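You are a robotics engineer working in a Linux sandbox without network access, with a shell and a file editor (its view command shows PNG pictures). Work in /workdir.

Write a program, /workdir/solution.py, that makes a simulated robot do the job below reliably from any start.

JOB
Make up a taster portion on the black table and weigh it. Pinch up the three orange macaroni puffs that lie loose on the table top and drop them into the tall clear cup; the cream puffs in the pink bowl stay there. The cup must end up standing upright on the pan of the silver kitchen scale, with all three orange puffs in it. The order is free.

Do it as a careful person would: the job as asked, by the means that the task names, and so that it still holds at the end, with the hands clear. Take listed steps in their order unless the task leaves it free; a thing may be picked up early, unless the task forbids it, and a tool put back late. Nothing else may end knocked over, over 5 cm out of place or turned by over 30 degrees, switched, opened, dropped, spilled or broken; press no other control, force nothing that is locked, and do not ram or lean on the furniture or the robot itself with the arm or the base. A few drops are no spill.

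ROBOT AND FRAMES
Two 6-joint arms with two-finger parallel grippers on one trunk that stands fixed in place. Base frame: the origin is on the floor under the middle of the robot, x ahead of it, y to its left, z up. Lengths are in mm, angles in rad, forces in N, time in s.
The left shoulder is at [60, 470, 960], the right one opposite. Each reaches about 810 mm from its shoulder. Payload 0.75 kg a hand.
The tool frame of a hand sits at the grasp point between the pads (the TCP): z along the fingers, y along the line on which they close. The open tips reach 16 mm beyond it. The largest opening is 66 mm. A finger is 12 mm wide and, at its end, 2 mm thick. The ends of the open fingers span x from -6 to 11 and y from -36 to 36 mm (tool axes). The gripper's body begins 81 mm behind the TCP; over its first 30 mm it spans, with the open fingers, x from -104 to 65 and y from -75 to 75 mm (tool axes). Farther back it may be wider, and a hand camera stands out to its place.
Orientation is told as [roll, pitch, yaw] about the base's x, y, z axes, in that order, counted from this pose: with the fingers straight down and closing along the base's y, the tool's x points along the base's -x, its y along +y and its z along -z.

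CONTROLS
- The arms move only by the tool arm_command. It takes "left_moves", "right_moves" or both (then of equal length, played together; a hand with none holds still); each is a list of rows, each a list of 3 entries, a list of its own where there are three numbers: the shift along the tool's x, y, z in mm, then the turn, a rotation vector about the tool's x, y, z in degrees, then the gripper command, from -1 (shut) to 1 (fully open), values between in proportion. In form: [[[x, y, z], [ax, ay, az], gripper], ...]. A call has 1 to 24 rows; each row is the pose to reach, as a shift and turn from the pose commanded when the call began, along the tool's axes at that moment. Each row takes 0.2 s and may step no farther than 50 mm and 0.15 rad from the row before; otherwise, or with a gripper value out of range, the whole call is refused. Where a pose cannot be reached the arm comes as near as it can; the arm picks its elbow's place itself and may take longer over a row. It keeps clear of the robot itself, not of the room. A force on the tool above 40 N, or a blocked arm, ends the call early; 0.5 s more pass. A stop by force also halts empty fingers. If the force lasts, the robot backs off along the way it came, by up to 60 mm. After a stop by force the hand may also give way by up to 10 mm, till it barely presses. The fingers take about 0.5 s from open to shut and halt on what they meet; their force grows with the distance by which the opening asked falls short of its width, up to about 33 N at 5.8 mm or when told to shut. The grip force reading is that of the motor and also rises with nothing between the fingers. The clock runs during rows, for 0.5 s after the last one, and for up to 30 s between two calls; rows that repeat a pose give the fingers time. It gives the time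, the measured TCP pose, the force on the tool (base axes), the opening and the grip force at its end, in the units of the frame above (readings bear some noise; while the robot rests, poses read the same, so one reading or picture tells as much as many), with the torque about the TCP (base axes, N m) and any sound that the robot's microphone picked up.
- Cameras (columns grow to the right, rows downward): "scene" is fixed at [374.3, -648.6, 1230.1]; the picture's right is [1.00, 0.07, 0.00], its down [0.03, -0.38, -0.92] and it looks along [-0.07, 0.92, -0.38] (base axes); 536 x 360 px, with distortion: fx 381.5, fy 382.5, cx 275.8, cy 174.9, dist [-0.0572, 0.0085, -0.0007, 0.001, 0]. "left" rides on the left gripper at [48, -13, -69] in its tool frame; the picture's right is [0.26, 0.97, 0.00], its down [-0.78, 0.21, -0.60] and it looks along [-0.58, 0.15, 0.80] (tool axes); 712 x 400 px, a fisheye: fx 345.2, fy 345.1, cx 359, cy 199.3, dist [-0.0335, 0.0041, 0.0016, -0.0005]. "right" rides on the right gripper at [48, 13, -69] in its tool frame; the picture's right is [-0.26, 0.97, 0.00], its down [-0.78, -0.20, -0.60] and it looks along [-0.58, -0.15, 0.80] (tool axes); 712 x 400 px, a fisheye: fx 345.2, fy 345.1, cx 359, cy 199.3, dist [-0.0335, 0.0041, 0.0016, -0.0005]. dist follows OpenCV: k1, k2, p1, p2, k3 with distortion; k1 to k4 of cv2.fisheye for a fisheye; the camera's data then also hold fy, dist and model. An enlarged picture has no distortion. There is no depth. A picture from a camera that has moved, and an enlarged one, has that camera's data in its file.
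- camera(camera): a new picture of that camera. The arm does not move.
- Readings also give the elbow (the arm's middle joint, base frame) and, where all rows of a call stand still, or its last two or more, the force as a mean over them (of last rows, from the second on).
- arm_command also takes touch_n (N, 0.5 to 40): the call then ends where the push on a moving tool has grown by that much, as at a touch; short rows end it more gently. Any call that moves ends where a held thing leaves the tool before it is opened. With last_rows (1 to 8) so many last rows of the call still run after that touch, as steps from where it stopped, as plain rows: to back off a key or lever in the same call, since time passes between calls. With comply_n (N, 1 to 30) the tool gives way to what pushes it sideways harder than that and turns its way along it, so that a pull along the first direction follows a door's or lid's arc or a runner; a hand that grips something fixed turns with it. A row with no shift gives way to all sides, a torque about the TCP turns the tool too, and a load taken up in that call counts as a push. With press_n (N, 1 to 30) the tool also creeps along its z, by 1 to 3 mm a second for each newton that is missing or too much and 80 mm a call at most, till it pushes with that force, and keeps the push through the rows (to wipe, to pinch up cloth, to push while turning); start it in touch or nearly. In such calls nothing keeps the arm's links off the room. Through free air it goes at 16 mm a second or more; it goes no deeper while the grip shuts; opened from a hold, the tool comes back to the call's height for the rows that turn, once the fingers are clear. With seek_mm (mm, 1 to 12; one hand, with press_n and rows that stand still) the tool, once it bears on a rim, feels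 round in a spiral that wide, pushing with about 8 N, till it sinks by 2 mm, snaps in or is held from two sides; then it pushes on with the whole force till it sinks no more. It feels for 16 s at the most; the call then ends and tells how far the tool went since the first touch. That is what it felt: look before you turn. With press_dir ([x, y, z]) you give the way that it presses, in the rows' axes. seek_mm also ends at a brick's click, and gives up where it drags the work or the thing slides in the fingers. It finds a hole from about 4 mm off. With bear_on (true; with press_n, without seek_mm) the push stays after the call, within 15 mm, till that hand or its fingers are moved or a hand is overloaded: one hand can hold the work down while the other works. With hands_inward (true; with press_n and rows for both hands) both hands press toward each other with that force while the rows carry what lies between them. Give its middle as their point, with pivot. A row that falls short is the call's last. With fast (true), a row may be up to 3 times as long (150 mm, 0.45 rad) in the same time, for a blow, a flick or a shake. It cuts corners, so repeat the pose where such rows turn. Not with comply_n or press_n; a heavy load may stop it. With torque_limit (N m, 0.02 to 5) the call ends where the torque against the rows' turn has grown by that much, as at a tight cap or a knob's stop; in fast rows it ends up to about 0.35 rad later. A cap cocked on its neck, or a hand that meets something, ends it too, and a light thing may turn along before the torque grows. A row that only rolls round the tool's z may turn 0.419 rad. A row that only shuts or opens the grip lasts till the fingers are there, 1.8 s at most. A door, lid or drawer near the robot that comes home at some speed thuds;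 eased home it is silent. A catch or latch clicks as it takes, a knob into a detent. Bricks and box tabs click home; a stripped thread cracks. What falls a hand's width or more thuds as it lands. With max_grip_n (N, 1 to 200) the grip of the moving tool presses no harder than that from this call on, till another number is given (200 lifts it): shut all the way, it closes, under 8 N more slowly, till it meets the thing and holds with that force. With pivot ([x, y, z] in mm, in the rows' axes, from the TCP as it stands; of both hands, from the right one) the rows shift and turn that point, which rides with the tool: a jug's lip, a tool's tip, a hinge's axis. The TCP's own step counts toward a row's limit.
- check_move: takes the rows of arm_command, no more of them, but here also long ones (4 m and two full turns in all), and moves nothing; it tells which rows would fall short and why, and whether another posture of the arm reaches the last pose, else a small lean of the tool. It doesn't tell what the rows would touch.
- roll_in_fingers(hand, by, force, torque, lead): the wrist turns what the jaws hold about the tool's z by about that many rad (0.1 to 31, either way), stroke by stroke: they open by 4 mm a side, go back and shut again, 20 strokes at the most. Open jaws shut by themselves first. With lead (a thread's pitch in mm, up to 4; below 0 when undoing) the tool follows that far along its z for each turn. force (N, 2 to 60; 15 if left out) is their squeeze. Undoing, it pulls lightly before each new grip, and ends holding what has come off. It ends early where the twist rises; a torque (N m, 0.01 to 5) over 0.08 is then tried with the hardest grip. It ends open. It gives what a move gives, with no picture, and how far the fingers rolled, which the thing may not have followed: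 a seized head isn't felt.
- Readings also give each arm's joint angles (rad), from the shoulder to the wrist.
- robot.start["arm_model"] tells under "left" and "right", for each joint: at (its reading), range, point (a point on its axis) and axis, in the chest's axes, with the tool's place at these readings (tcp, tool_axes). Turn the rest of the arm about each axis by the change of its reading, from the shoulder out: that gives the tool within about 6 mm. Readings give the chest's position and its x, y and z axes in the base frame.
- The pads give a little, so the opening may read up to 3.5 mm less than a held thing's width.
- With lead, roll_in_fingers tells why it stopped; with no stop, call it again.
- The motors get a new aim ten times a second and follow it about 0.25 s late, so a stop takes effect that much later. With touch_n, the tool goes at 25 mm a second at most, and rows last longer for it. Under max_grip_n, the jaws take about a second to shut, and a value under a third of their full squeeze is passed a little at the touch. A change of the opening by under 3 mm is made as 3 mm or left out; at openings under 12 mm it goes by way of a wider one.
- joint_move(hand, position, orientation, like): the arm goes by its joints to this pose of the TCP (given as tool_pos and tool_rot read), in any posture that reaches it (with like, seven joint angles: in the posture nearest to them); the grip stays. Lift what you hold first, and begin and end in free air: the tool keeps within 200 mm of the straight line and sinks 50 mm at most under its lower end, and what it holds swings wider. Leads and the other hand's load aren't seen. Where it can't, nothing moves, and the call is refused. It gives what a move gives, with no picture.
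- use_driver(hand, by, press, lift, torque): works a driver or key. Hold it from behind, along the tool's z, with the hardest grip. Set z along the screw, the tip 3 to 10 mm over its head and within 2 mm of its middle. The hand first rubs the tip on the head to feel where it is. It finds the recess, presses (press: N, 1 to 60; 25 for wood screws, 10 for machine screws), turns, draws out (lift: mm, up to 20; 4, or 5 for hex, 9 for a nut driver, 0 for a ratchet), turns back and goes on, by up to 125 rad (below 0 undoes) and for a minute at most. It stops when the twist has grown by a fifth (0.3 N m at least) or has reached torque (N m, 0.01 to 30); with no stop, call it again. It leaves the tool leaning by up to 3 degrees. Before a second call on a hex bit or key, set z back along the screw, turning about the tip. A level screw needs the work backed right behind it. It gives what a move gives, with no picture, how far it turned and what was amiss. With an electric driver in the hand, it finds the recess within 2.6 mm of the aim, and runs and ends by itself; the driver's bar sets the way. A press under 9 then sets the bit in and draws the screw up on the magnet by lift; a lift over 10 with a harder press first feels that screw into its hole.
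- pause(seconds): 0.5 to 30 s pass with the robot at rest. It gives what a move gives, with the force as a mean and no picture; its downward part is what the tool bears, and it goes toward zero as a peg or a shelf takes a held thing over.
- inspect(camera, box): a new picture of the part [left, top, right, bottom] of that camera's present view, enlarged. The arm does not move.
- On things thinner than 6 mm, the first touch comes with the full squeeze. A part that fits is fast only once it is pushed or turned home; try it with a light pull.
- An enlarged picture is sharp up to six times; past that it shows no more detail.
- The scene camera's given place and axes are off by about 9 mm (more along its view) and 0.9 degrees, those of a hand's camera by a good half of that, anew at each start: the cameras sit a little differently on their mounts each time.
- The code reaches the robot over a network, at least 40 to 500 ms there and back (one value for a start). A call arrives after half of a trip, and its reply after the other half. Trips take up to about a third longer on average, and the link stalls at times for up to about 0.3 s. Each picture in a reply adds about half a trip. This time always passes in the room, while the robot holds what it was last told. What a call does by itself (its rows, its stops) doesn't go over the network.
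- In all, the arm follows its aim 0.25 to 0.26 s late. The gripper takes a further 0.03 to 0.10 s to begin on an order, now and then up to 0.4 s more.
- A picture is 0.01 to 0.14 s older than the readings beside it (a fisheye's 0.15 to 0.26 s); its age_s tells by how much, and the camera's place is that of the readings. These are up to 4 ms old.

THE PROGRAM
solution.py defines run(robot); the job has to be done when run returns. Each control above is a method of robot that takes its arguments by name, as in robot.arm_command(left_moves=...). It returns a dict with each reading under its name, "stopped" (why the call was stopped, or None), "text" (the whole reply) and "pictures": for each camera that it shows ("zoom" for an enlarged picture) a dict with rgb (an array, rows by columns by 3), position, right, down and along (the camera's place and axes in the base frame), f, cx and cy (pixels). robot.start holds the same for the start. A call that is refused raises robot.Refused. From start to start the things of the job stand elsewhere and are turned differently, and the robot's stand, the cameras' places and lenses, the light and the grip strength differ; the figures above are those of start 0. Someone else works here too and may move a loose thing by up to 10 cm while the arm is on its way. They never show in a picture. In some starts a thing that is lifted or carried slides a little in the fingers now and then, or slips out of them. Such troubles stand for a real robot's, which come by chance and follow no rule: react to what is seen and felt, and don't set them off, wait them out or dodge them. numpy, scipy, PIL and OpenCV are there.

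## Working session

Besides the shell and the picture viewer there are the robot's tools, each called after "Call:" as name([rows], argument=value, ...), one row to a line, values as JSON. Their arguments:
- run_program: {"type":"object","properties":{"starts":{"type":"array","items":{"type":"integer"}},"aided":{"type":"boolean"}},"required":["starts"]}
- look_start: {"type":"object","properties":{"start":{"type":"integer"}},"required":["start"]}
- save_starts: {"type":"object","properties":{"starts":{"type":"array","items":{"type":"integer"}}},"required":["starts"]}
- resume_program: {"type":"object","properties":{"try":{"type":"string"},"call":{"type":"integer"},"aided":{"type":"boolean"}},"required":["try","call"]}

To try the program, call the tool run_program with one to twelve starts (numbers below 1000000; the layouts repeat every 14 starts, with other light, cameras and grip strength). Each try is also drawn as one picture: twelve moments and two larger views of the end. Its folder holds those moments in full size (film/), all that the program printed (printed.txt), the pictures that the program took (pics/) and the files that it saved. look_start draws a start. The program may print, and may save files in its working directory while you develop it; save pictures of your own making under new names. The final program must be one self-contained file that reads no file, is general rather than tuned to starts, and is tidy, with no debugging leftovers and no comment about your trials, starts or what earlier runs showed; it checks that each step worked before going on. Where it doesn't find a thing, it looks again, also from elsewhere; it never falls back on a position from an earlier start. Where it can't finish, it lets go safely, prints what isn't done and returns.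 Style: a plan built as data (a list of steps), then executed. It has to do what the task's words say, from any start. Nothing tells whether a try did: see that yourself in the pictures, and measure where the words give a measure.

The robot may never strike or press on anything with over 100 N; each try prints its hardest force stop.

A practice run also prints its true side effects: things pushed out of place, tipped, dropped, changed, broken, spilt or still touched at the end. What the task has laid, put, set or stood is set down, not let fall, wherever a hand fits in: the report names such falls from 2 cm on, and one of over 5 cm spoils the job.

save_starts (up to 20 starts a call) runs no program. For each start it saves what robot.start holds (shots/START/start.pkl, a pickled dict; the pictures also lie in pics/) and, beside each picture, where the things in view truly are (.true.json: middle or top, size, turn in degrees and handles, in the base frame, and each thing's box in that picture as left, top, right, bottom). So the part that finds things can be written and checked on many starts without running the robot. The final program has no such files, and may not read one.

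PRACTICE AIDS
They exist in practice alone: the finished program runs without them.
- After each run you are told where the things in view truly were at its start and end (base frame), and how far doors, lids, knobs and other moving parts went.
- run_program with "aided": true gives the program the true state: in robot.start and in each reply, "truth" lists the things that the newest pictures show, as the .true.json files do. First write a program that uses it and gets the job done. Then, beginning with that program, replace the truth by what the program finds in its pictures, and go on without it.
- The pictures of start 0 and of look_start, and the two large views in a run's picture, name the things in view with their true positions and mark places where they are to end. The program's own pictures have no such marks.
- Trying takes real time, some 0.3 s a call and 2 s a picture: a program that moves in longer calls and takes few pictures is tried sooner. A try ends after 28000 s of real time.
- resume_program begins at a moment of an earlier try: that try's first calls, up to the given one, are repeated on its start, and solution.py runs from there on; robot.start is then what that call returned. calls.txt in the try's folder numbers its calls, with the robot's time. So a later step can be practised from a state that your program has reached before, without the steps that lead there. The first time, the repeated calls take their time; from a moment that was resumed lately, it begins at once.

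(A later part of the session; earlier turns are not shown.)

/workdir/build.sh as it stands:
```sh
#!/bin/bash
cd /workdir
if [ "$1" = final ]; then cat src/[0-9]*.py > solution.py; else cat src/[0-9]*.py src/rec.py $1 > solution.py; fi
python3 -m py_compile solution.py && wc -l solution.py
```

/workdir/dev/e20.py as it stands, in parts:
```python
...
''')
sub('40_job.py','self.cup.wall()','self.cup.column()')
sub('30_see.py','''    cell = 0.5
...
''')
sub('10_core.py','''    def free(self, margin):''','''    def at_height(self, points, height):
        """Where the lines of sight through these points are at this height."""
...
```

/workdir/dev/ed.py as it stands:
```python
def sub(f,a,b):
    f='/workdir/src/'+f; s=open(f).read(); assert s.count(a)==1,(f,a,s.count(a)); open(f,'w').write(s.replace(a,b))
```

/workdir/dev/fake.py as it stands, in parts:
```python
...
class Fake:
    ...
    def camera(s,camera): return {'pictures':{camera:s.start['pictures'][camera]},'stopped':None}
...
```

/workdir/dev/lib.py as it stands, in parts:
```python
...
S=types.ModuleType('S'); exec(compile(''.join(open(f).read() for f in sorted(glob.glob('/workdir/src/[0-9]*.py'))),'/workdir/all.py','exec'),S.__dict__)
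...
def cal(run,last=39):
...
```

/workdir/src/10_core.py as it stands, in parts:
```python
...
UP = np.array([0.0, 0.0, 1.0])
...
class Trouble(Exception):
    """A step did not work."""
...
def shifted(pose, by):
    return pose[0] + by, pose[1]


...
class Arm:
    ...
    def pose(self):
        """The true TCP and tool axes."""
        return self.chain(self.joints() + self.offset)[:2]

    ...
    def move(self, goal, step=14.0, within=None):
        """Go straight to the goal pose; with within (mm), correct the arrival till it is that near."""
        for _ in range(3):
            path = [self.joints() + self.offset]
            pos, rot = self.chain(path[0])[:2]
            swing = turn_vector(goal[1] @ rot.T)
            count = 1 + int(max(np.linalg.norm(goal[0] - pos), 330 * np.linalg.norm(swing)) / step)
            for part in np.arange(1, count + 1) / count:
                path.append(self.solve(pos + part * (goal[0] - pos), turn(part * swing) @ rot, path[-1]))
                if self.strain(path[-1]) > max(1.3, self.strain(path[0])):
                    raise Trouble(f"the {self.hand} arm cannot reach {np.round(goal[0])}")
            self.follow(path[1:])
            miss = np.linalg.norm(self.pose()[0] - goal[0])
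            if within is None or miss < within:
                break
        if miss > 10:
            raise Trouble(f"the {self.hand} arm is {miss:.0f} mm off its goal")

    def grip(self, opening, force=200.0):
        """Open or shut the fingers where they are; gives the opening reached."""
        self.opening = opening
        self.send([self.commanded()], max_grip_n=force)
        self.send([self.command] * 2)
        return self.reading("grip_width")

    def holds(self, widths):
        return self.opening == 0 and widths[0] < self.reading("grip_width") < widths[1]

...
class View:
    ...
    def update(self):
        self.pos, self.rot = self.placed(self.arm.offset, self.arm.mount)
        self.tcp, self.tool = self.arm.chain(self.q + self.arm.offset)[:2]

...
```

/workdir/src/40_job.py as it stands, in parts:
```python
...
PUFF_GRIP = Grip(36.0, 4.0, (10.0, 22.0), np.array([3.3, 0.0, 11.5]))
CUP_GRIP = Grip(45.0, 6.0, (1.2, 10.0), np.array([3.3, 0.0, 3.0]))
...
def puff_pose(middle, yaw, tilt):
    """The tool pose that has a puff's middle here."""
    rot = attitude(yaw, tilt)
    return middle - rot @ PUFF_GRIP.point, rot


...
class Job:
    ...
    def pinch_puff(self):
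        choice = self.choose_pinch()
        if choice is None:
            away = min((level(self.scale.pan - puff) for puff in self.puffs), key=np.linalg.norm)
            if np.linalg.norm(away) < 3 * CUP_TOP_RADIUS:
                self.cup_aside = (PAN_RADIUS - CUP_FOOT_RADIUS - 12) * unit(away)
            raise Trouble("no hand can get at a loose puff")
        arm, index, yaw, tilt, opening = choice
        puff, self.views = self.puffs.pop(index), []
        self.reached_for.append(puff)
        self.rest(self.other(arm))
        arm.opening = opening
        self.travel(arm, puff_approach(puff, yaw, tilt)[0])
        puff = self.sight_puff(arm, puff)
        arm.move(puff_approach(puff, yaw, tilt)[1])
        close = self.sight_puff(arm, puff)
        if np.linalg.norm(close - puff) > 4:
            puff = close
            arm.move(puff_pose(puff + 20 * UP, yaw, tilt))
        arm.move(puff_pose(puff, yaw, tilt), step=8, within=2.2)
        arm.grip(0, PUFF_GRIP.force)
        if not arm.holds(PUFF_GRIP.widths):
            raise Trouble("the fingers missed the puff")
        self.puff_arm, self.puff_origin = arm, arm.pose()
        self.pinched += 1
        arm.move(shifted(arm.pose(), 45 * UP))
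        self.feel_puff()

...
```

View /tmp/a.png

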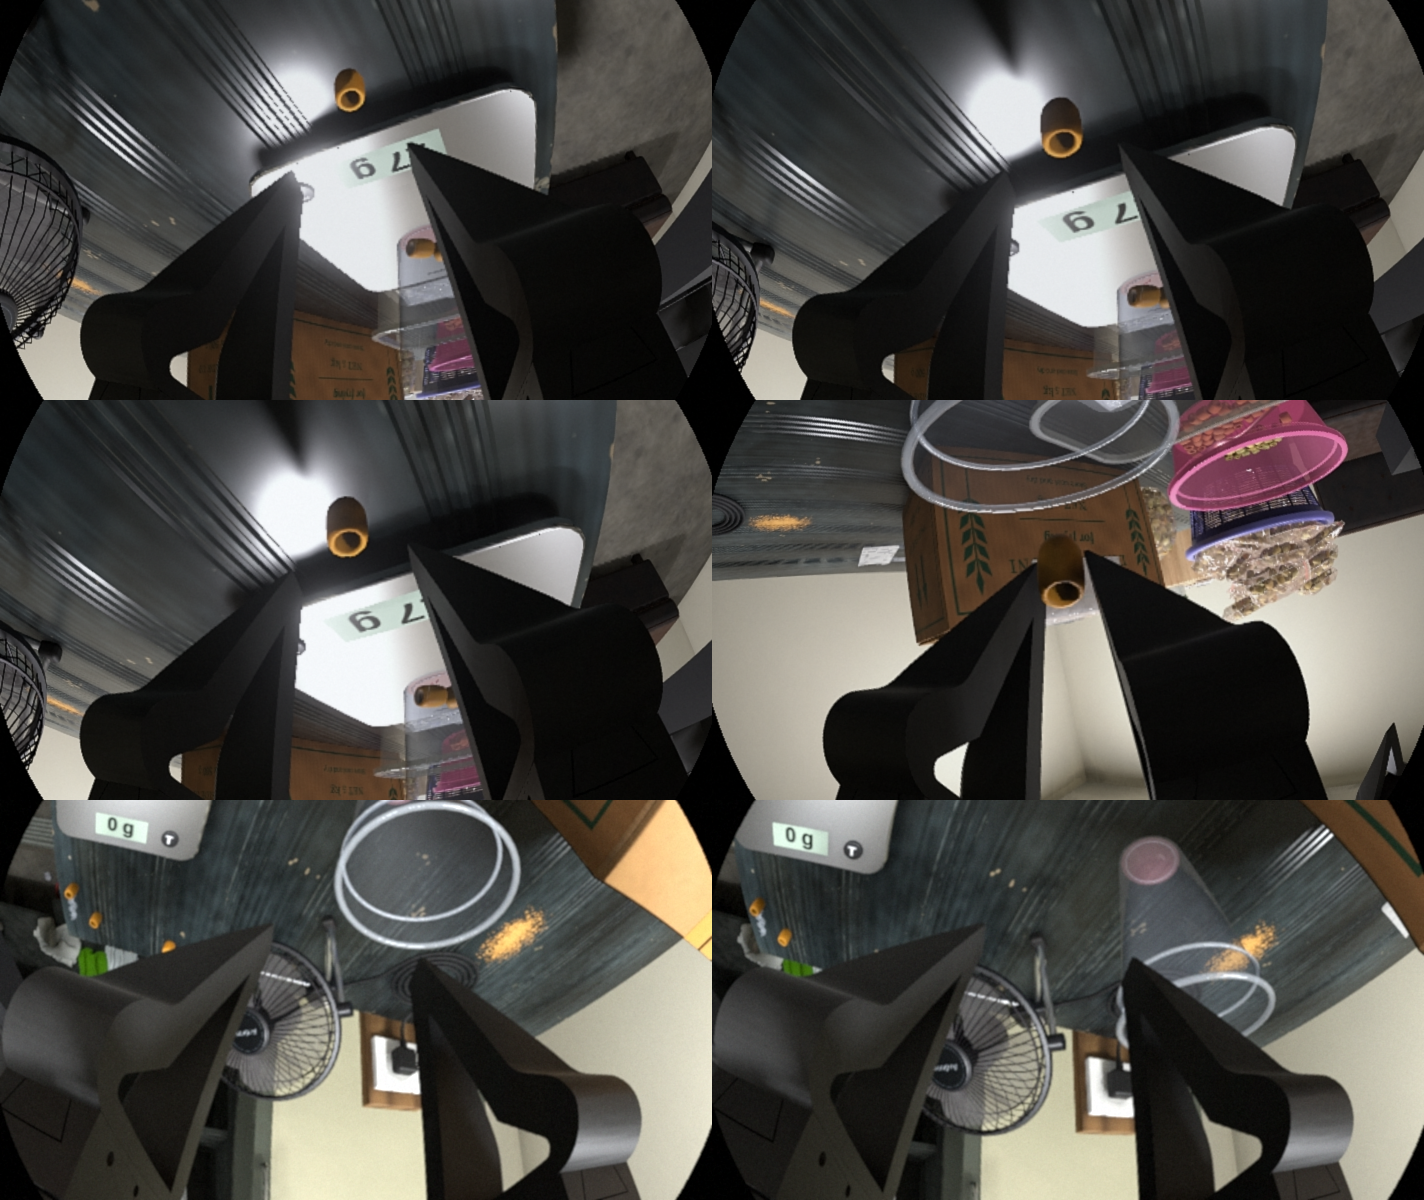

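```bash
cd /workdir && cat > solution.py <<'E'
def run(robot):
    s=robot.start
    print(s.get('text'))
    print({k:v for k,v in s.items() if k.startswith('right') or k in('clock','stopped')})
    for i in range(3):
        r=robot.pause(seconds=0.5)
        print({k:r[k] for k in ('clock','right_grip_width','right_gripper_force','right_tool_pos','right_ft_force')})
    robot.camera(camera='right')
E
```

```text
(no output)
```

Call:
resume_program(try="021_start135", call=122, aided=true)

```text
start 135: the program ran to its end; ended at 206 s after 4 calls; force stops 0; side effects: none; picture: runs/022_start135/film.png
truly, at the start (base frame, mm): macaroni puff middle [459.0, -101.0, 728.0], turned -59.0 degrees; clear cup middle [598.0, 115.0, 795.0], turned -176.0 degrees; macaroni puff middle [384.0, -111.0, 728.0], turned 49.0 degrees; macaroni puff middle [433.0, -2.0, 728.0], turned -116.0 degrees; kitchen scale pan top [430.0, 148.0, 738.0], turned 0.0 degrees; kitchen scale middle [430.0, 130.0, 729.0], turned 0.0 degrees; clear tub middle [394.0, 308.0, 752.0], turned -89.0 degrees; zip bag middle [364.0, 302.0, 725.0]; zip bag middle [390.0, 308.0, 725.0]; kitchen scale tare button middle [485.0, 44.0, 739.0], slid to -0.0 (shut 0.0, open 2.0); zip bag middle [344.0, 314.0, 724.0]; zip bag middle [345.0, 318.0, 726.0]; zip bag middle [395.0, 320.0, 727.0]; zip bag middle [432.0, 323.0, 725.0]; zip bag middle [440.0, 325.0, 724.0]; fan rotor middle [627.0, -91.0, 825.0], turned to -0.0 degrees (shut 0.0, open 360.0)
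truly, at the end (base frame, mm): macaroni puff middle [438.0, 134.0, 749.0], turned 48.0 degrees; clear cup middle [430.0, 145.0, 813.0], turned -173.0 degrees; macaroni puff middle [423.0, 148.0, 749.0], turned 106.0 degrees; macaroni puff middle [433.0, -2.0, 728.0], turned -116.0 degrees; kitchen scale pan top [430.0, 148.0, 738.0], turned 0.0 degrees; kitchen scale tare button middle [485.0, 44.0, 739.0], slid to -0.0 (shut 0.0, open 2.0); kitchen scale middle [430.0, 130.0, 729.0], turned 0.0 degrees; fan rotor middle [627.0, -91.0, 825.0], turned to -0.0 degrees (shut 0.0, open 360.0); fan head middle [629.0, -93.0, 822.0], turned to 42.0 degrees (shut 0.0, open 60.0); desk fan middle [657.0, -121.0, 777.0], turned -136.0 degrees; zip bag middle [390.0, 308.0, 725.0]; clear tub middle [394.0, 308.0, 752.0], turned -89.0 degrees; zip bag middle [364.0, 302.0, 725.0]; zip bag middle [432.0, 323.0, 725.0]; zip bag middle [395.0, 320.0, 727.0]; zip bag middle [440.0, 325.0, 724.0]
truly, parts that move: kitchen scale tare button slides from 0 (shut) to 2 (open) mm: -0 at the start, -0 to -0 on the way, -0 at the end; fan rotor turns from 0 (shut) to 360 (open) degrees: -0 at the start, -0 to -0 on the way, -0 at the end; fan head turns from 0 (shut) to 60 (open) degrees: 42 at the start, 42 to 42 on the way, 42 at the end; box front flap turns from 0 (shut) to 170 (open) degrees: -0 at the start, -0 to -0 on the way, -0 at the end
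clock: 201.8
left_tool_pos: [293.4, 271.5, 1068.5]
left_tool_rot: [0.042, -0.339, -0.759]
left_ft_force: [8.4, -9.3, 3.7]
left_mean force: [7.94, -9.28, 3.39]
left_ft_torque: [-0.2, -0.36, 0.01]
left_grip_width: 66.1
left_gripper_force: 0.0
left_joint angles: [0.724, -0.394, 0.0, 1.976, -0.031, 1.222, -0.023]
left_elbow: [15.0, 510.0, 1260.0]
right_tool_pos: [434.1, -2.9, 741.1]
right_tool_rot: [0.036, -0.359, 1.373]
right_ft_force: [-12.3, -13.6, 9.7]
right_mean force: [-11.77, -14.51, 9.11]
right_ft_torque: [0.09, -0.03, -0.01]
right_grip_width: 25.8
right_gripper_force: 2.5
right_joint angles: [0.824, 0.976, 0.0, 1.122, 0.309, 0.777, -0.75]
right_elbow: [251.0, -263.0, 1078.9]
right joints allow a turn about the tool's z of: [3.84, -2.269]
chest position: [-0.3, -0.1, 960.0]
chest axes: [[1.0, 0.0, 0.0002], [0.0, 1.0, 0.0001], [-0.0002, -0.0001, 1.0]]
{'stopped': None, 'clock': 201.8, 'right_tool_pos': [434.1, -2.9, 741.1], 'right_tool_rot': [0.036, -0.359, 1.373], 'right_ft_force': [-12.3, -13.6, 9.7], 'right_mean force': [-11.77, -14.51, 9.11], 'right_ft_torque': [0.09, -0.03, -0.01], 'right_grip_width': 25.8, 'right_gripper_force': 2.5, 'right_joint angles': [0.824, 0.976, 0.0, 1.122, 0.309, 0.777, -0.75], 'right_elbow': [251.0, -263.0, 1078.9], "right joints allow a turn about the tool's z of": [3.84, -2.269]}
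{'clock': 202.9, 'right_grip_width': 25.8, 'right_gripper_force': 2.7, 'right_tool_pos': [434.1, -2.9, 741.1], 'right_ft_force': [-11.5, -14.7, 9.1]}
{'clock': 204.1, 'right_grip_width': 25.8, 'right_gripper_force': 2.5, 'right_tool_pos': [434.1, -2.9, 741.1], 'right_ft_force': [-12.5, -14.3, 8.7]}
{'clock': 205.2, 'right_grip_width': 25.8, 'right_gripper_force': 3.1, 'right_tool_pos': [434.1, -2.9, 741.1], 'right_ft_force': [-12.9, -15.0, 8.5]}
```

```bash
cd /workdir && cp final_candidate_3.py solution.py && md5sum solution.py && ls runs | tail -2 && ls runs/022*/pics
```

```text
ee10ec922d57807076fe7f97c2098fc4  solution.py
021_start135
022_start135
152_right.json
152_right.png
```

View /workdir/runs/022_start135/pics/152_right.png

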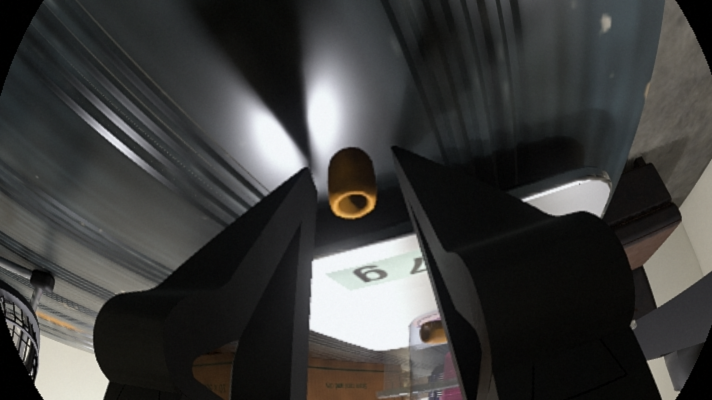

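```bash
cd /workdir/runs && python3 - <<'E'
import glob,re,numpy as np
# time of each puff grip call over the recorded runs
import pickle
T=[]
for d in sorted(glob.glob('0[012]*/notes.txt')):
    run=d.split('/')[0]
    if run[:3] not in('008','009','010','012','016','019','020'): continue
    C={int(l.split()[0]):float(l.split()[1]) for l in open(run+'/calls.txt') if l.split()[0].isdigit()}
    for l in open(d):
        if ' grip ' in l and '(0 4.0)' in l:
            n=int(l.split()[0]); p=l.split()
            T.append((round(C[n-1]-C[n-2],1),float(p[5]),float(p[6]),run,float(re.search(r'\[(.*?)\]',l).group(1).split()[2])))
T.sort(); print(len(T)); print(T[:3]); print(T[-8:]); print(np.percentile([t[4] for t in T],[0,10,50,90,100]))
E
```

```text
123
[(1.8, 13.7, 4.4, '016_start5', 755.4), (2.2, 14.1, 3.3, '008_start3', 745.2), (2.2, 14.4, 5.1, '012_start25', 738.7)]
[(3.1, 13.1, 3.9, '009_start10', 739.8), (3.1, 13.7, 3.8, '019_start8', 739.5), (3.1, 13.7, 4.3, '020_start8', 740.0), (3.1, 13.9, 3.8, '016_start7', 736.1), (3.1, 14.1, 4.8, '010_start14', 739.3), (3.2, 13.9, 3.8, '009_start7', 736.7), (3.2, 13.9, 3.9, '009_start4', 741.8), (3.4, 14.0, 5.1, '012_start24', 737.8)]
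[735.1  737.72 740.3  743.7  756.  ]
```

```bash
cd /workdir/dev && python3 - <<'E'
from ed import sub
sub('40_job.py','''        arm.grip(0, PUFF_GRIP.force)
        if not arm.holds(PUFF_GRIP.widths):
            raise Trouble("the fingers missed the puff")''','''        if arm.grip(0, PUFF_GRIP.force) > PUFF_GRIP.widths[1]:      # a fingertip may be dragging on the table
            arm.move(shifted(arm.pose(), 3 * UP))
            arm.grip(0, PUFF_GRIP.force)
        if not arm.holds(PUFF_GRIP.widths):
            raise Trouble("the fingers missed the puff")''')
E
cat > /tmp/low.py <<'E'

_find=find_puffs
def find_puffs(*a):
    return [p-[0,0,dz] for p,dz in zip(_find(*a),(4,6,8,6,6,6))]
_near=puff_near
def puff_near(view,place):
    true=np.array([place[0],place[1],Z[0]]); r=_near(view,true)
    return None if r is None else np.array([r[0],r[1],place[2]])
Z=[0]
_mt=map_table
def map_table(v):
    r=_mt(v); Z[0]=r[0]+8; return r
E
cd /workdir && ./build.sh /tmp/low.py
```

```text
1496 solution.py
```

Call:
run_program(starts=[9,3,6], aided=true)

```text
start 9: the program ran to its end; ended at 378 s after 225 calls; force stops 2, the hardest at 40 N; side effects: none; picture: runs/023_start9/film.png
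truly, at the start (base frame, mm): macaroni puff middle [459.0, -101.0, 728.0], turned -59.0 degrees; clear cup middle [598.0, 115.0, 795.0], turned -176.0 degrees; macaroni puff middle [384.0, -111.0, 728.0], turned 49.0 degrees; macaroni puff middle [433.0, -2.0, 728.0], turned -116.0 degrees; kitchen scale pan top [430.0, 148.0, 738.0], turned 0.0 degrees; kitchen scale tare button middle [485.0, 44.0, 739.0], slid to -0.0 (shut 0.0, open 2.0); kitchen scale middle [430.0, 130.0, 729.0], turned 0.0 degrees; fan rotor middle [627.0, -91.0, 825.0], turned to -0.0 degrees (shut 0.0, open 360.0); fan head middle [629.0, -93.0, 822.0], turned to 42.0 degrees (shut 0.0, open 60.0); zip bag middle [364.0, 302.0, 725.0]; clear tub middle [395.0, 308.0, 752.0], turned -89.0 degrees; zip bag middle [344.0, 314.0, 724.0]; zip bag middle [345.0, 318.0, 726.0]; zip bag middle [390.0, 308.0, 725.0]; zip bag middle [395.0, 319.0, 727.0]
truly, at the end (base frame, mm): macaroni puff middle [443.0, 154.0, 749.0], turned 23.0 degrees; clear cup middle [431.0, 146.0, 813.0], turned -174.0 degrees; macaroni puff middle [426.0, 159.0, 749.0], turned -25.0 degrees; macaroni puff middle [446.0, 139.0, 750.0], turned 117.0 degrees; kitchen scale pan top [430.0, 148.0, 738.0], turned 0.0 degrees; clear tub middle [395.0, 308.0, 752.0], turned -89.0 degrees; zip bag middle [345.0, 318.0, 726.0]; zip bag middle [344.0, 314.0, 724.0]; zip bag middle [364.0, 302.0, 725.0]; zip bag middle [390.0, 308.0, 725.0]; zip bag middle [395.0, 319.0, 727.0]; zip bag middle [433.0, 323.0, 725.0]; zip bag middle [440.0, 325.0, 724.0]; macaroni puff middle [368.0, 439.0, 731.0], turned -70.0 degrees; macaroni puff middle [352.0, 447.0, 731.0], turned -65.0 degrees; kitchen scale middle [430.0, 130.0, 729.0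], turned 0.0 degrees
truly, parts that move: kitchen scale tare button slides from 0 (shut) to 2 (open) mm: -0 at the start, -0 to -0 on the way, -0 at the end; fan rotor turns from 0 (shut) to 360 (open) degrees: -0 at the start, -0 to -0 on the way, -0 at the end; fan head turns from 0 (shut) to 60 (open) degrees: 42 at the start, 42 to 42 on the way, 42 at the end; box front flap turns from 0 (shut) to 170 (open) degrees: -0 at the start, -0 to -0 on the way, -0 at the end; fan switch slides from 0 (shut) to 14 (open) mm: 0 at the start, 0 to 0 on the way, 0 at the end; box back flap turns from 0 (shut) to 170 (open) degrees: -0 at the start, -0 to -0 on the way, -0 at the end
pinch up puff 1: the right arm stopped short: stopped in row 3 (right hand): the force on the tool passed its limit at 40 N (the readings are from after the stop); the commanded pose is now the measured one
pinch up puff 3: the right arm stopped short: stopped in row 3 (right hand): the force on the tool passed its limit at 40 N (the readings are from after the stop); the commanded pose is now the measured one
Done: the cup stands on the pan with the three orange puffs in it.

start 3: the program ran to its end; ended at 404 s after 236 calls; force stops 2, the hardest at 40 N; side effects: none; picture: runs/023_start3/film.png
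truly, at the start (base frame, mm): macaroni puff middle [369.0, -108.0, 728.0], turned -148.0 degrees; clear cup middle [575.0, 89.0, 795.0], turned -3.0 degrees; macaroni puff middle [444.0, -123.0, 728.0], turned 100.0 degrees; macaroni puff middle [361.0, -9.0, 728.0], turned 142.0 degrees; kitchen scale pan top [380.0, 148.0, 738.0], turned 0.0 degrees; kitchen scale middle [380.0, 130.0, 729.0], turned 0.0 degrees; clear tub middle [344.0, 308.0, 752.0], turned -89.0 degrees; kitchen scale tare button middle [435.0, 44.0, 739.0], slid to -0.0 (shut 0.0, open 2.0); zip bag middle [340.0, 308.0, 725.0]; zip bag middle [314.0, 302.0, 725.0]; zip bag middle [294.0, 314.0, 724.0]; zip bag middle [295.0, 318.0, 726.0]; zip bag middle [345.0, 320.0, 727.0]; zip bag middle [382.0, 323.0, 725.0]; zip bag middle [390.0, 325.0, 724.0]; box front flap middle [612.0, 401.0, 927.0], turned to -0.0 degrees (shut 0.0, open 170.0)
truly, at the end (base frame, mm): macaroni puff middle [383.0, 159.0, 749.0], turned -133.0 degrees; clear cup middle [380.0, 145.0, 813.0], turned -10.0 degrees; macaroni puff middle [372.0, 147.0, 750.0], turned 102.0 degrees; macaroni puff middle [394.0, 145.0, 749.0], turned 64.0 degrees; kitchen scale pan top [380.0, 148.0, 738.0], turned 0.0 degrees; clear tub middle [344.0, 308.0, 752.0], turned -89.0 degrees; zip bag middle [314.0, 302.0, 725.0]; zip bag middle [295.0, 318.0, 726.0]; zip bag middle [294.0, 314.0, 724.0]; zip bag middle [340.0, 308.0, 725.0]; zip bag middle [345.0, 320.0, 727.0]; zip bag middle [382.0, 323.0, 725.0]; zip bag middle [390.0, 325.0, 724.0]; kitchen scale middle [380.0, 130.0, 729.0], turned 0.0 degrees; macaroni puff middle [318.0, 439.0, 731.0], turned -70.0 degrees; macaroni puff middle [302.0, 447.0, 731.0], turned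 -65.0 degrees
truly, parts that move: kitchen scale tare button slides from 0 (shut) to 2 (open) mm: -0 at the start, -0 to -0 on the way, -0 at the end; box front flap turns from 0 (shut) to 170 (open) degrees: -0 at the start, -0 to -0 on the way, -0 at the end; fan rotor turns from 0 (shut) to 360 (open) degrees: -0 at the start, -0 to -0 on the way, -0 at the end; fan head turns from 0 (shut) to 60 (open) degrees: 42 at the start, 42 to 42 on the way, 42 at the end; fan switch slides from 0 (shut) to 14 (open) mm: 0 at the start, 0 to 0 on the way, 0 at the end
pinch up puff 3: the right arm stopped short: stopped in row 3 (right hand): the force on the tool passed its limit at 40 N (the readings are from after the stop); the commanded pose is now the measured one
pinch up puff 3: the right arm stopped short: stopped in row 3 (right hand): the force on the tool passed its limit at 40 N (the readings are from after the stop); the commanded pose is now the measured one
Done: the cup stands on the pan with the three orange puffs in it.

start 6: the program ran to its end; ended at 852 s after 436 calls; force stops 5, the hardest at 40 N; side effects: none; picture: runs/023_start6/film.png
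truly, at the start (base frame, mm): macaroni puff middle [335.0, -168.0, 728.0], turned 9.0 degrees; clear cup middle [528.0, 55.0, 795.0], turned 0.0 degrees; macaroni puff middle [289.0, -124.0, 728.0], turned 8.0 degrees; macaroni puff middle [323.0, -70.0, 728.0], turned 157.0 degrees; kitchen scale pan top [380.0, 98.0, 738.0], turned 0.0 degrees; fan rotor middle [577.0, -141.0, 825.0], turned to -0.0 degrees (shut 0.0, open 360.0); fan head middle [579.0, -143.0, 822.0], turned to 42.0 degrees (shut 0.0, open 60.0); kitchen scale tare button middle [435.0, -6.0, 739.0], slid to -0.0 (shut 0.0, open 2.0); kitchen scale middle [380.0, 80.0, 729.0], turned 0.0 degrees; clear tub middle [344.0, 258.0, 752.0], turned -89.0 degrees; zip bag middle [314.0, 252.0, 725.0]; zip bag middle [295.0, 268.0, 726.0]; zip bag middle [294.0, 264.0, 724.0]; zip bag middle [340.0, 258.0, 725.0]; desk fan middle [607.0, -171.0, 777.0], turned -136.0 degrees; zip bag middle [345.0, 270.0, 727.0]
truly, at the end (base frame, mm): macaroni puff middle [388.0, 101.0, 749.0], turned -79.0 degrees; clear cup middle [378.0, 96.0, 813.0], turned -8.0 degrees; macaroni puff middle [373.0, 112.0, 750.0], turned -107.0 degrees; macaroni puff middle [375.0, 87.0, 749.0], turned 34.0 degrees; kitchen scale pan top [380.0, 98.0, 738.0], turned 0.0 degrees; clear tub middle [344.0, 258.0, 752.0], turned -89.0 degrees; zip bag middle [295.0, 268.0, 726.0]; zip bag middle [294.0, 264.0, 724.0]; zip bag middle [314.0, 252.0, 725.0]; zip bag middle [340.0, 258.0, 725.0]; zip bag middle [345.0, 270.0, 727.0]; zip bag middle [382.0, 273.0, 725.0]; zip bag middle [390.0, 275.0, 724.0]; macaroni puff middle [318.0, 389.0, 731.0], turned -70.0 degrees; macaroni puff middle [302.0, 397.0, 731.0], turned -65.0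 degrees; macaroni puff middle [290.0, 408.0, 731.0], turned -28.0 degrees
truly, parts that move: fan rotor turns from 0 (shut) to 360 (open) degrees: -0 at the start, -0 to -0 on the way, -0 at the end; fan head turns from 0 (shut) to 60 (open) degrees: 42 at the start, 42 to 42 on the way, 42 at the end; kitchen scale tare button slides from 0 (shut) to 2 (open) mm: -0 at the start, -0 to -0 on the way, -0 at the end; box front flap turns from 0 (shut) to 170 (open) degrees: -0 at the start, -0 to -0 on the way, -0 at the end; fan switch slides from 0 (shut) to 14 (open) mm: 0 at the start, 0 to 0 on the way, 0 at the end
pinch up puff 1: the right arm stopped short: stopped in row 3 (right hand): the force on the tool passed its limit at 40 N (the readings are from after the stop); the commanded pose is now the measured one
pinch up puff 2: the right arm stopped short: stopped in row 3 (right hand): the force on the tool passed its limit at 40 N (the readings are from after the stop); the commanded pose is now the measured one
pinch up puff 2: the right arm stopped short: stopped in row 3 (right hand): the force on the tool passed its limit at 40 N (the readings are from after the stop); the commanded pose is now the measured one
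pinch up puff 2: the puff has slipped out of the fingers
pinch up puff 2: the right arm stopped short: stopped in row 2 (right hand): the force on the tool passed its limit at 40 N (the readings are from after the stop); the commanded pose is now the measured one
pinch up puff 2: the right arm stopped short: stopped in row 3 (right hand): the force on the tool passed its limit at 40 N (the readings are from after the stop); the commanded pose is now the measured one
Done: the cup stands on the pan with the three orange puffs in it.
```

```bash
cd /workdir && cp final_candidate_3.py solution.py; for d in runs/023_*; do echo $d; grep -E "FAILED|\(0 4.0\)| table " $d/notes.txt | cut -c1-90; done
```

```text
runs/023_start3
0 == look over the table 0.0
37 table 723.4 13289
85 grip right (0 4.0) 14.4 4.7 [ 373.9 -102.   740.3] [ 0.88  0.71  1.67 -0.05  0.61  0.04
105 grip right (0 4.0) 24.6 2.3 [368.4  -8.6 740.6] [ 0.99  0.82  1.48 -0.05  0.51  0.02]
108 grip right (0 4.0) 14.1 2.6 [360.9  -6.  741.4] [ 1.01  0.81  1.48 -0.04  0.52  0.01]
125 !! FAILED pinch up puff 3 (None stopped in row 3 (right hand): the force on the tool p
173 !! FAILED pinch up puff 3 (None stopped in row 3 (right hand): the force on the tool p
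217 grip right (0 4.0) 34.8 3.9 [ 446.9 -120.3  742.1] [ 0.88  0.74  1.77 -1.27  0.39  1.7
220 grip right (0 4.0) 13.8 3.1 [ 445.9 -121.6  742.9] [ 0.88  0.73  1.77 -1.23  0.4   1.7
runs/023_start6
0 == look over the table 0.0
37 table 720.7 17492
85 !! FAILED pinch up puff 1 (None stopped in row 3 (right hand): the force on the tool pa
131 grip right (0 4.0) 13.6 4.1 [ 292.3 -123.5  736.7] [ 0.98  0.56  1.97  0.    0.43 -0.0
148 !! FAILED pinch up puff 2 (None stopped in row 3 (right hand): the force on the tool p
188 !! FAILED pinch up puff 2 (None stopped in row 3 (right hand): the force on the tool p
237 grip right (0 4.0) 20.0 3.3 [325.1 -68.3 736.2] [ 0.99  0.7   1.68 -0.    0.59 -0.  ]
238 !! FAILED pinch up puff 2 (None None)
288 !! FAILED pinch up puff 2 (None stopped in row 2 (right hand): the force on the tool p
340 !! FAILED pinch up puff 2 (None stopped in row 3 (right hand): the force on the tool p
387 grip right (0 4.0) 13.6 4.9 [ 338.6 -166.6  737.2] [ 0.83  0.55  2.   -0.    0.41 -0.0
411 grip right (0 4.0) 33.6 3.6 [324.4 -67.9 736.1] [ 0.99  0.7   1.68 -0.    0.59 -0.01]
414 grip right (0 4.0) 14.0 4.2 [324.9 -67.5 739.9] [ 0.99  0.69  1.68 -0.01  0.59  0.  ]
runs/023_start9
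0 == look over the table 0.0
37 table 719.1 15719
83 !! FAILED pinch up puff 1 (None stopped in row 3 (right hand): the force on the tool pa
129 grip right (0 4.0) 14.3 4.0 [459.9 -98.5 737.4] [0.74 0.87 1.32 0.03 0.78 0.02]
149 grip right (0 4.0) 37.1 2.4 [434.3  -1.3 738.6] [ 0.82  0.98  1.12  0.32  0.77 -0.75]
152 grip right (0 4.0) 14.6 3.8 [433.4  -2.8 741.8] [ 0.82  0.97  1.13  0.31  0.77 -0.75]
169 !! FAILED pinch up puff 3 (None stopped in row 3 (right hand): the force on the tool p
209 grip right (0 4.0) 14.1 3.3 [ 386.1 -112.   737.6] [0.82 0.71 1.65 0.04 0.62 0.01]
```

```bash
cd /workdir/dev && cat > d35.py <<'E'
from lib import *
import re
from multiprocessing import Pool
def f(run):
    st,log,arms,views=cal(run); link=arms['left'].link; out=[]
    L=[l for l in open(f'/workdir/runs/{run}/notes.txt').read().splitlines() if len(l.split())>1]
    near=[]
    for l in L:
        p=l.split()
        if p[1]=='near' and p[2]!='None': near.append((int(p[0]),np.array([float(x) for x in re.search(r'\[(.*?)\]',l).group(1).split()])))
        if p[1]=='grip' and '(0 4.0)' in l and len(near)>=2:
            n=int(p[0]); arm=arms[p[2]]; puff=near[-2][1]
            if np.linalg.norm(near[-1][1]-puff)>4: near=[]; continue
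            ms=[]
            for k in range(near[-1][0]+1,n-1):
                for _,_,q in log[:k]: link.state.update(q)
                pos,rot=arm.pose(); ms.append(pos+rot@S.PUFF_GRIP.point-puff)
            out.append((run,ms)); near=[]
    return out
if __name__=='__main__':
    runs=[r.split('/')[-2] for r in sorted(glob.glob('/workdir/runs/*/notes.txt')) if r.split('/')[-2][:3] in ('008','009','010','012','019','020')]
    with Pool(4) as p: R=sum(p.map(f,runs),[])
    F=np.array([m[0] for _,m in R]); print(len(R),np.bincount([len(m) for _,m in R]))
    print('z',np.percentile(F[:,2],[0,5,25,50,75,95,100])); print('xy',np.percentile(np.linalg.norm(F[:,:2],axis=1),[0,5,25,50,75,95,100]))
    for r,m in R:
        if len(m)>1: print(r,*[np.round(x,1) for x in m])
E
python3 d35.py | head -50
```

```text
108 [ 0 83 19  6]
z [-3.05 -2.54 -1.64 -1.23 -0.47  0.3   1.51]
xy [0.13 0.36 0.73 1.06 1.49 2.06 3.03]
008_start1 [-1.  -1.9 -1.6] [1.  2.1 0.4] [-0.2 -1.6 -0.6]
009_start10 [-0.4 -1.5 -2.9] [0.2 0.8 1.4]
009_start11 [-0.8 -1.9 -2. ] [-0.   0.2 -0.7]
009_start11 [-1.2 -0.8 -3.1] [-0.5 -0.4 -1.1]
009_start11 [-2.6  1.5 -2.3] [ 0.8 -0.5 -0.5]
009_start4 [-0.5  0.7 -2.4] [-0.9  0.9 -1.1]
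009_start7 [ 0.  -1.5 -1.6] [ 2.1 -0.2 -0.2]
009_start9 [-0.3 -2.  -1.4] [2.  2.4 1.1] [1.  0.4 1.1]
009_start9 [ 0.2 -1.2 -3. ] [-0.2  0.1  0.1]
009_start9 [-1.7 -1.4 -3. ] [ 0.7  0.  -0.5]
010_start17 [-0.4 -1.7 -1.6] [-0.6 -0.4 -1.6]
010_start17 [-1.3 -1.6 -0.9] [ 0.8  0.6 -0.3]
010_start17 [-1.1 -1.3 -1.9] [-0.5  0.9 -0.7]
012_start18 [-0.1  2.2 -2.3] [-0.8  0.1 -1.6]
012_start18 [-0.4  0.8 -2.1] [-0.9 -2.3  0.3] [-0.5  1.6 -1.3]
012_start23 [-1.7 -1.  -2.2] [1.4 0.9 0.2]
012_start23 [-0.4 -0.7 -2.1] [ 1.   0.7 -2. ] [ 0.9 -0.4  1. ]
012_start24 [-0.8 -0.1 -2.4] [ 0.   0.2 -1.1]
012_start24 [-0.8 -0.4 -2.6] [ 0.4  0.7 -0.7]
012_start26 [ 0.5 -1.2 -2. ] [0.2 1.3 0.5]
012_start27 [-0.7 -1.4 -2. ] [ 0.2 -1.4 -1. ]
012_start28 [-0.8 -1.5 -2. ] [-1.5  1.  -1.7] [0.1 1.2 0.9]
012_start30 [-1.2 -1.5 -1.1] [-0.6 -0.8 -0.9]
019_start12 [-0.9  1.6 -2.4] [ 2.2 -1.4 -0.8] [-0.7 -0.5 -3.5]
020_start12 [ 0.   0.2 -2.7] [ 0.2 -0.1 -2.1]
```

```bash
cd /workdir/dev && cat > d36.py <<'E'
from lib import *
import re
from multiprocessing import Pool
def f(run):
    st,log,arms,views=cal(run); link=arms['left'].link; out=[]
    L=[l for l in open(f'/workdir/runs/{run}/notes.txt').read().splitlines() if len(l.split())>1]
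    for i,l in enumerate(L):
        p=l.split()
        if p[1]=='grip' and '(0 6.0)' in l:
            c=L[i-1]; foot=np.array([float(x) for x in re.search(r'\[(.*?)\]',c).group(1).split()]); arm=arms[p[2]]; zs=[]
            for k in range(int(c.split()[0])+1,int(p[0])-1):
                for _,_,q in log[:k]: link.state.update(q)
                pos,rot=arm.pose(); zs.append((pos+rot@S.CUP_GRIP.point-foot)[2]-S.CUP_HEIGHT)
            out.append(zs)
    return out
if __name__=='__main__':
    runs=[r.split('/')[-2] for r in sorted(glob.glob('/workdir/runs/*/notes.txt')) if r.split('/')[-2][:3] in ('008','009','010','012','020')]
    with Pool(4) as p: R=sum(p.map(f,runs),[])
    print(np.round([z[0] for z in R],1)); print(np.round([z[-1] for z in R],1))
E
python3 d36.py; python3 - <<'E'
from ed import sub
sub('10_core.py','''        """Go straight to the goal pose; with within (mm), correct the arrival till it is that near."""
        for _ in range(3):''','''        """Go straight to the goal pose. With within (mm), correct the arrival till it is that near, though never
        downward: a hand that stays high may be resting on something."""
        aim = goal[0]
        for _ in range(3):''')
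sub('10_core.py','max(np.linalg.norm(goal[0] - pos), 330','max(np.linalg.norm(aim - pos), 330')
sub('10_core.py','pos + part * (goal[0] - pos)','pos + part * (aim - pos)')
sub('10_core.py','''            miss = np.linalg.norm(self.pose()[0] - goal[0])
            if within is None or miss < within:
                break
        if miss > 10:
''','''            arrival = self.pose()[0]
            aim = goal[0] + max(arrival[2] - goal[0][2], 0) * UP
            if within is None or np.linalg.norm(arrival - aim) < within:
                break
        miss = np.linalg.norm(arrival - goal[0])
        if miss > 10:
''')
sub('40_job.py','arm.move(puff_pose(puff, yaw, tilt), step=8, within=2.2)','arm.move(puff_pose(puff + UP, yaw, tilt), step=8, within=2.2)      # the hand tends to arrive low')
E
cd /workdir; sed -i 's/(4,6,8,6,6,6)/(5,6,7,6,6,6)/' /tmp/low.py; awk 'length>120' src/[0-9]*.py; ./build.sh /tmp/low.py
```

```text
[-12.9 -13.3 -15.2 -12.9 -12.2 -12.2 -13.  -13.7 -13.2 -13.2 -13.2 -12.5 -12.9 -14.  -13.4 -12.  -13.  -13.6 -13.3 -12.8 -14.8 -13.2 -13.3 -13.1 -13.3 -12.9 -12.7 -12.7 -12.4 -15.2 -12.8  -6.1  -6.9  -5.1]
[ -6.2 -12.2 -11.1 -12.9 -12.2 -12.2 -13.  -12.  -10.5 -13.2 -13.3 -12.5 -12.9  -8.4 -11.8 -12.  -13.  -10.5 -13.3  -7.2  -9.4 -13.2 -13.3 -12.5 -13.3 -11.7 -12.7 -12.7 -12.4 -11.4 -12.8  -6.1  -6.   -5.1]
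1500 solution.py
```

Call:
run_program(starts=[9,3,6], aided=true)

```text
start 9: the program ran to its end; ended at 208 s after 141 calls; force stops 0; side effects: none; picture: runs/024_start9/film.png
truly, at the start (base frame, mm): macaroni puff middle [459.0, -101.0, 728.0], turned -59.0 degrees; clear cup middle [598.0, 115.0, 795.0], turned -176.0 degrees; macaroni puff middle [384.0, -111.0, 728.0], turned 49.0 degrees; macaroni puff middle [433.0, -2.0, 728.0], turned -116.0 degrees; kitchen scale pan top [430.0, 148.0, 738.0], turned 0.0 degrees; kitchen scale tare button middle [485.0, 44.0, 739.0], slid to -0.0 (shut 0.0, open 2.0); kitchen scale middle [430.0, 130.0, 729.0], turned 0.0 degrees; fan rotor middle [627.0, -91.0, 825.0], turned to -0.0 degrees (shut 0.0, open 360.0); fan head middle [629.0, -93.0, 822.0], turned to 42.0 degrees (shut 0.0, open 60.0); zip bag middle [364.0, 302.0, 725.0]; clear tub middle [395.0, 308.0, 752.0], turned -89.0 degrees; zip bag middle [344.0, 314.0, 724.0]; zip bag middle [345.0, 318.0, 726.0]; zip bag middle [390.0, 308.0, 725.0]; zip bag middle [395.0, 319.0, 727.0]
truly, at the end (base frame, mm): macaroni puff middle [418.0, 153.0, 749.0], turned 120.0 degrees; clear cup middle [429.0, 145.0, 813.0], turned 179.0 degrees; macaroni puff middle [427.0, 131.0, 749.0], turned -164.0 degrees; macaroni puff middle [440.0, 156.0, 749.0], turned 32.0 degrees; kitchen scale pan top [430.0, 148.0, 738.0], turned 0.0 degrees; clear tub middle [395.0, 308.0, 752.0], turned -89.0 degrees; zip bag middle [345.0, 318.0, 726.0]; zip bag middle [344.0, 314.0, 724.0]; zip bag middle [364.0, 302.0, 725.0]; zip bag middle [390.0, 308.0, 725.0]; zip bag middle [395.0, 319.0, 727.0]; zip bag middle [433.0, 323.0, 725.0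]; zip bag middle [440.0, 325.0, 724.0]; macaroni puff middle [368.0, 439.0, 731.0], turned -70.0 degrees; macaroni puff middle [352.0, 447.0, 731.0], turned -65.0 degrees; macaroni puff middle [340.0, 458.0, 731.0], turned -28.0 degrees
truly, parts that move: kitchen scale tare button slides from 0 (shut) to 2 (open) mm: -0 at the start, -0 to -0 on the way, -0 at the end; fan rotor turns from 0 (shut) to 360 (open) degrees: -0 at the start, -0 to -0 on the way, -0 at the end; fan head turns from 0 (shut) to 60 (open) degrees: 42 at the start, 42 to 42 on the way, 42 at the end; box front flap turns from 0 (shut) to 170 (open) degrees: -0 at the start, -0 to -0 on the way, -0 at the end; fan switch slides from 0 (shut) to 14 (open) mm: 0 at the start, 0 to 0 on the way, 0 at the end
Done: the cup stands on the pan with the three orange puffs in it.

start 3: the program ran to its end; ended at 206 s after 136 calls; force stops 0; side effects: none; picture: runs/024_start3/film.png
truly, at the start (base frame, mm): macaroni puff middle [369.0, -108.0, 728.0], turned -148.0 degrees; clear cup middle [575.0, 89.0, 795.0], turned -3.0 degrees; macaroni puff middle [444.0, -123.0, 728.0], turned 100.0 degrees; macaroni puff middle [361.0, -9.0, 728.0], turned 142.0 degrees; kitchen scale pan top [380.0, 148.0, 738.0], turned 0.0 degrees; kitchen scale middle [380.0, 130.0, 729.0], turned 0.0 degrees; clear tub middle [344.0, 308.0, 752.0], turned -89.0 degrees; kitchen scale tare button middle [435.0, 44.0, 739.0], slid to -0.0 (shut 0.0, open 2.0); zip bag middle [340.0, 308.0, 725.0]; zip bag middle [314.0, 302.0, 725.0]; zip bag middle [294.0, 314.0, 724.0]; zip bag middle [295.0, 318.0, 726.0]; zip bag middle [345.0, 320.0, 727.0]; zip bag middle [382.0, 323.0,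 725.0]; zip bag middle [390.0, 325.0, 724.0]; box front flap middle [612.0, 401.0, 927.0], turned to -0.0 degrees (shut 0.0, open 170.0)
truly, at the end (base frame, mm): macaroni puff middle [389.0, 157.0, 749.0], turned 47.0 degrees; clear cup middle [379.0, 145.0, 813.0], turned -1.0 degrees; macaroni puff middle [366.0, 137.0, 749.0], turned 65.0 degrees; macaroni puff middle [389.0, 137.0, 749.0], turned 172.0 degrees; kitchen scale pan top [380.0, 148.0, 738.0], turned 0.0 degrees; clear tub middle [344.0, 308.0, 752.0], turned -89.0 degrees; zip bag middle [295.0, 318.0, 726.0]; zip bag middle [314.0, 302.0, 725.0]; zip bag middle [294.0, 314.0, 724.0]; zip bag middle [340.0, 308.0, 725.0]; zip bag middle [345.0, 320.0, 727.0]; zip bag middle [382.0, 323.0, 725.0]; zip bag middle [390.0, 325.0, 724.0]; kitchen scale middle [380.0, 130.0, 729.0], turned 0.0 degrees; macaroni puff middle [318.0, 439.0, 731.0], turned -70.0 degrees; macaroni puff middle [302.0, 447.0, 731.0], turned -65.0 degrees
truly, parts that move: kitchen scale tare button slides from 0 (shut) to 2 (open) mm: -0 at the start, -0 to -0 on the way, -0 at the end; box front flap turns from 0 (shut) to 170 (open) degrees: -0 at the start, -0 to -0 on the way, -0 at the end; fan rotor turns from 0 (shut) to 360 (open) degrees: -0 at the start, -0 to -0 on the way, -0 at the end; fan head turns from 0 (shut) to 60 (open) degrees: 42 at the start, 42 to 42 on the way, 42 at the end; fan switch slides from 0 (shut) to 14 (open) mm: 0 at the start, 0 to 0 on the way, 0 at the end
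Done: the cup stands on the pan with the three orange puffs in it.

start 6: the program ran to its end; ended at 234 s after 140 calls; force stops 0; side effects: none; picture: runs/024_start6/film.png
truly, at the start (base frame, mm): macaroni puff middle [335.0, -168.0, 728.0], turned 9.0 degrees; clear cup middle [528.0, 55.0, 795.0], turned 0.0 degrees; macaroni puff middle [289.0, -124.0, 728.0], turned 8.0 degrees; macaroni puff middle [323.0, -70.0, 728.0], turned 157.0 degrees; kitchen scale pan top [380.0, 98.0, 738.0], turned 0.0 degrees; fan rotor middle [577.0, -141.0, 825.0], turned to -0.0 degrees (shut 0.0, open 360.0); fan head middle [579.0, -143.0, 822.0], turned to 42.0 degrees (shut 0.0, open 60.0); kitchen scale tare button middle [435.0, -6.0, 739.0], slid to -0.0 (shut 0.0, open 2.0); kitchen scale middle [380.0, 80.0, 729.0], turned 0.0 degrees; clear tub middle [344.0, 258.0, 752.0], turned -89.0 degrees; zip bag middle [314.0, 252.0, 725.0]; zip bag middle [295.0, 268.0, 726.0]; zip bag middle [294.0, 264.0, 724.0]; zip bag middle [340.0, 258.0, 725.0]; desk fan middle [607.0, -171.0, 777.0], turned -136.0 degrees; zip bag middle [345.0, 270.0, 727.0]
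truly, at the end (base frame, mm): macaroni puff middle [366.0, 105.0, 749.0], turned -54.0 degrees; clear cup middle [379.0, 96.0, 813.0], turned -7.0 degrees; macaroni puff middle [371.0, 81.0, 749.0], turned 68.0 degrees; macaroni puff middle [386.0, 89.0, 749.0], turned -134.0 degrees; kitchen scale pan top [380.0, 98.0, 738.0], turned 0.0 degrees; clear tub middle [344.0, 258.0, 752.0], turned -89.0 degrees; zip bag middle [295.0, 268.0, 726.0]; zip bag middle [294.0, 264.0, 724.0]; zip bag middle [314.0, 252.0, 725.0]; zip bag middle [340.0, 258.0, 725.0]; zip bag middle [345.0, 270.0, 727.0]; zip bag middle [382.0, 273.0, 725.0]; zip bag middle [390.0, 275.0, 724.0]; macaroni puff middle [318.0, 389.0, 731.0], turned -70.0 degrees; macaroni puff middle [302.0, 397.0, 731.0], turned -65.0 degrees; macaroni puff middle [290.0, 408.0, 731.0], turned -28.0 degrees
truly, parts that move: fan rotor turns from 0 (shut) to 360 (open) degrees: -0 at the start, -0 to -0 on the way, -0 at the end; fan head turns from 0 (shut) to 60 (open) degrees: 42 at the start, 42 to 42 on the way, 42 at the end; kitchen scale tare button slides from 0 (shut) to 2 (open) mm: -0 at the start, -0 to -0 on the way, -0 at the end; box front flap turns from 0 (shut) to 170 (open) degrees: -0 at the start, -0 to -0 on the way, -0 at the end; fan switch slides from 0 (shut) to 14 (open) mm: 0 at the start, 0 to 0 on the way, 0 at the end
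Done: the cup stands on the pan with the three orange puffs in it.
```

```bash
cd /workdir && cp final_candidate_3.py solution.py; for d in runs/024_*; do echo $d; grep -E "FAILED|\(0 4.0\)| table " $d/notes.txt | cut -c1-90; done
```

```text
runs/024_start3
0 == look over the table 0.0
37 table 723.2 13740
84 grip right (0 4.0) 15.0 2.9 [ 379.1 -107.3  740.4] [ 0.86  0.71  1.67 -0.06  0.61  0.03
102 grip right (0 4.0) 14.7 2.9 [ 453.8 -122.6  742.2] [ 0.73  0.74  1.64 -0.05  0.43  0.0
120 grip right (0 4.0) 14.1 4.4 [365.1  -3.9 740.7] [ 1.    0.82  1.47 -0.06  0.51  0.04]
runs/024_start6
0 == look over the table 0.0
37 table 719.1 16960
85 grip right (0 4.0) 14.0 3.6 [ 336.5 -164.4  736.2] [ 0.84  0.56  1.99 -0.01  0.42 -0.01
103 grip right (0 4.0) 26.4 3.0 [ 294.6 -127.1  736.1] [ 0.97  0.56  1.98  0.01  0.43 -0.0
106 grip right (0 4.0) 13.6 4.8 [ 292.7 -122.   739.2] [ 0.98  0.56  1.97 -0.    0.43 -0.0
124 grip right (0 4.0) 14.4 2.9 [325.1 -69.3 735.9] [ 0.99  0.7   1.69  0.01  0.59 -0.02]
runs/024_start9
0 == look over the table 0.0
37 table 721.0 15654
86 grip right (0 4.0) 14.0 4.0 [ 380.3 -106.9  738.2] [0.84 0.71 1.66 0.04 0.6  0.02]
104 grip right (0 4.0) 14.1 5.3 [ 459.9 -103.   738.1] [0.73 0.86 1.33 0.04 0.78 0.01]
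122 grip right (0 4.0) 33.3 2.6 [433.1  -3.6 739.6] [ 0.82  0.97  1.13  0.32  0.77 -0.76]
125 grip right (0 4.0) 14.7 3.8 [432.9  -4.  742.2] [ 0.82  0.97  1.13  0.31  0.77 -0.74]
```

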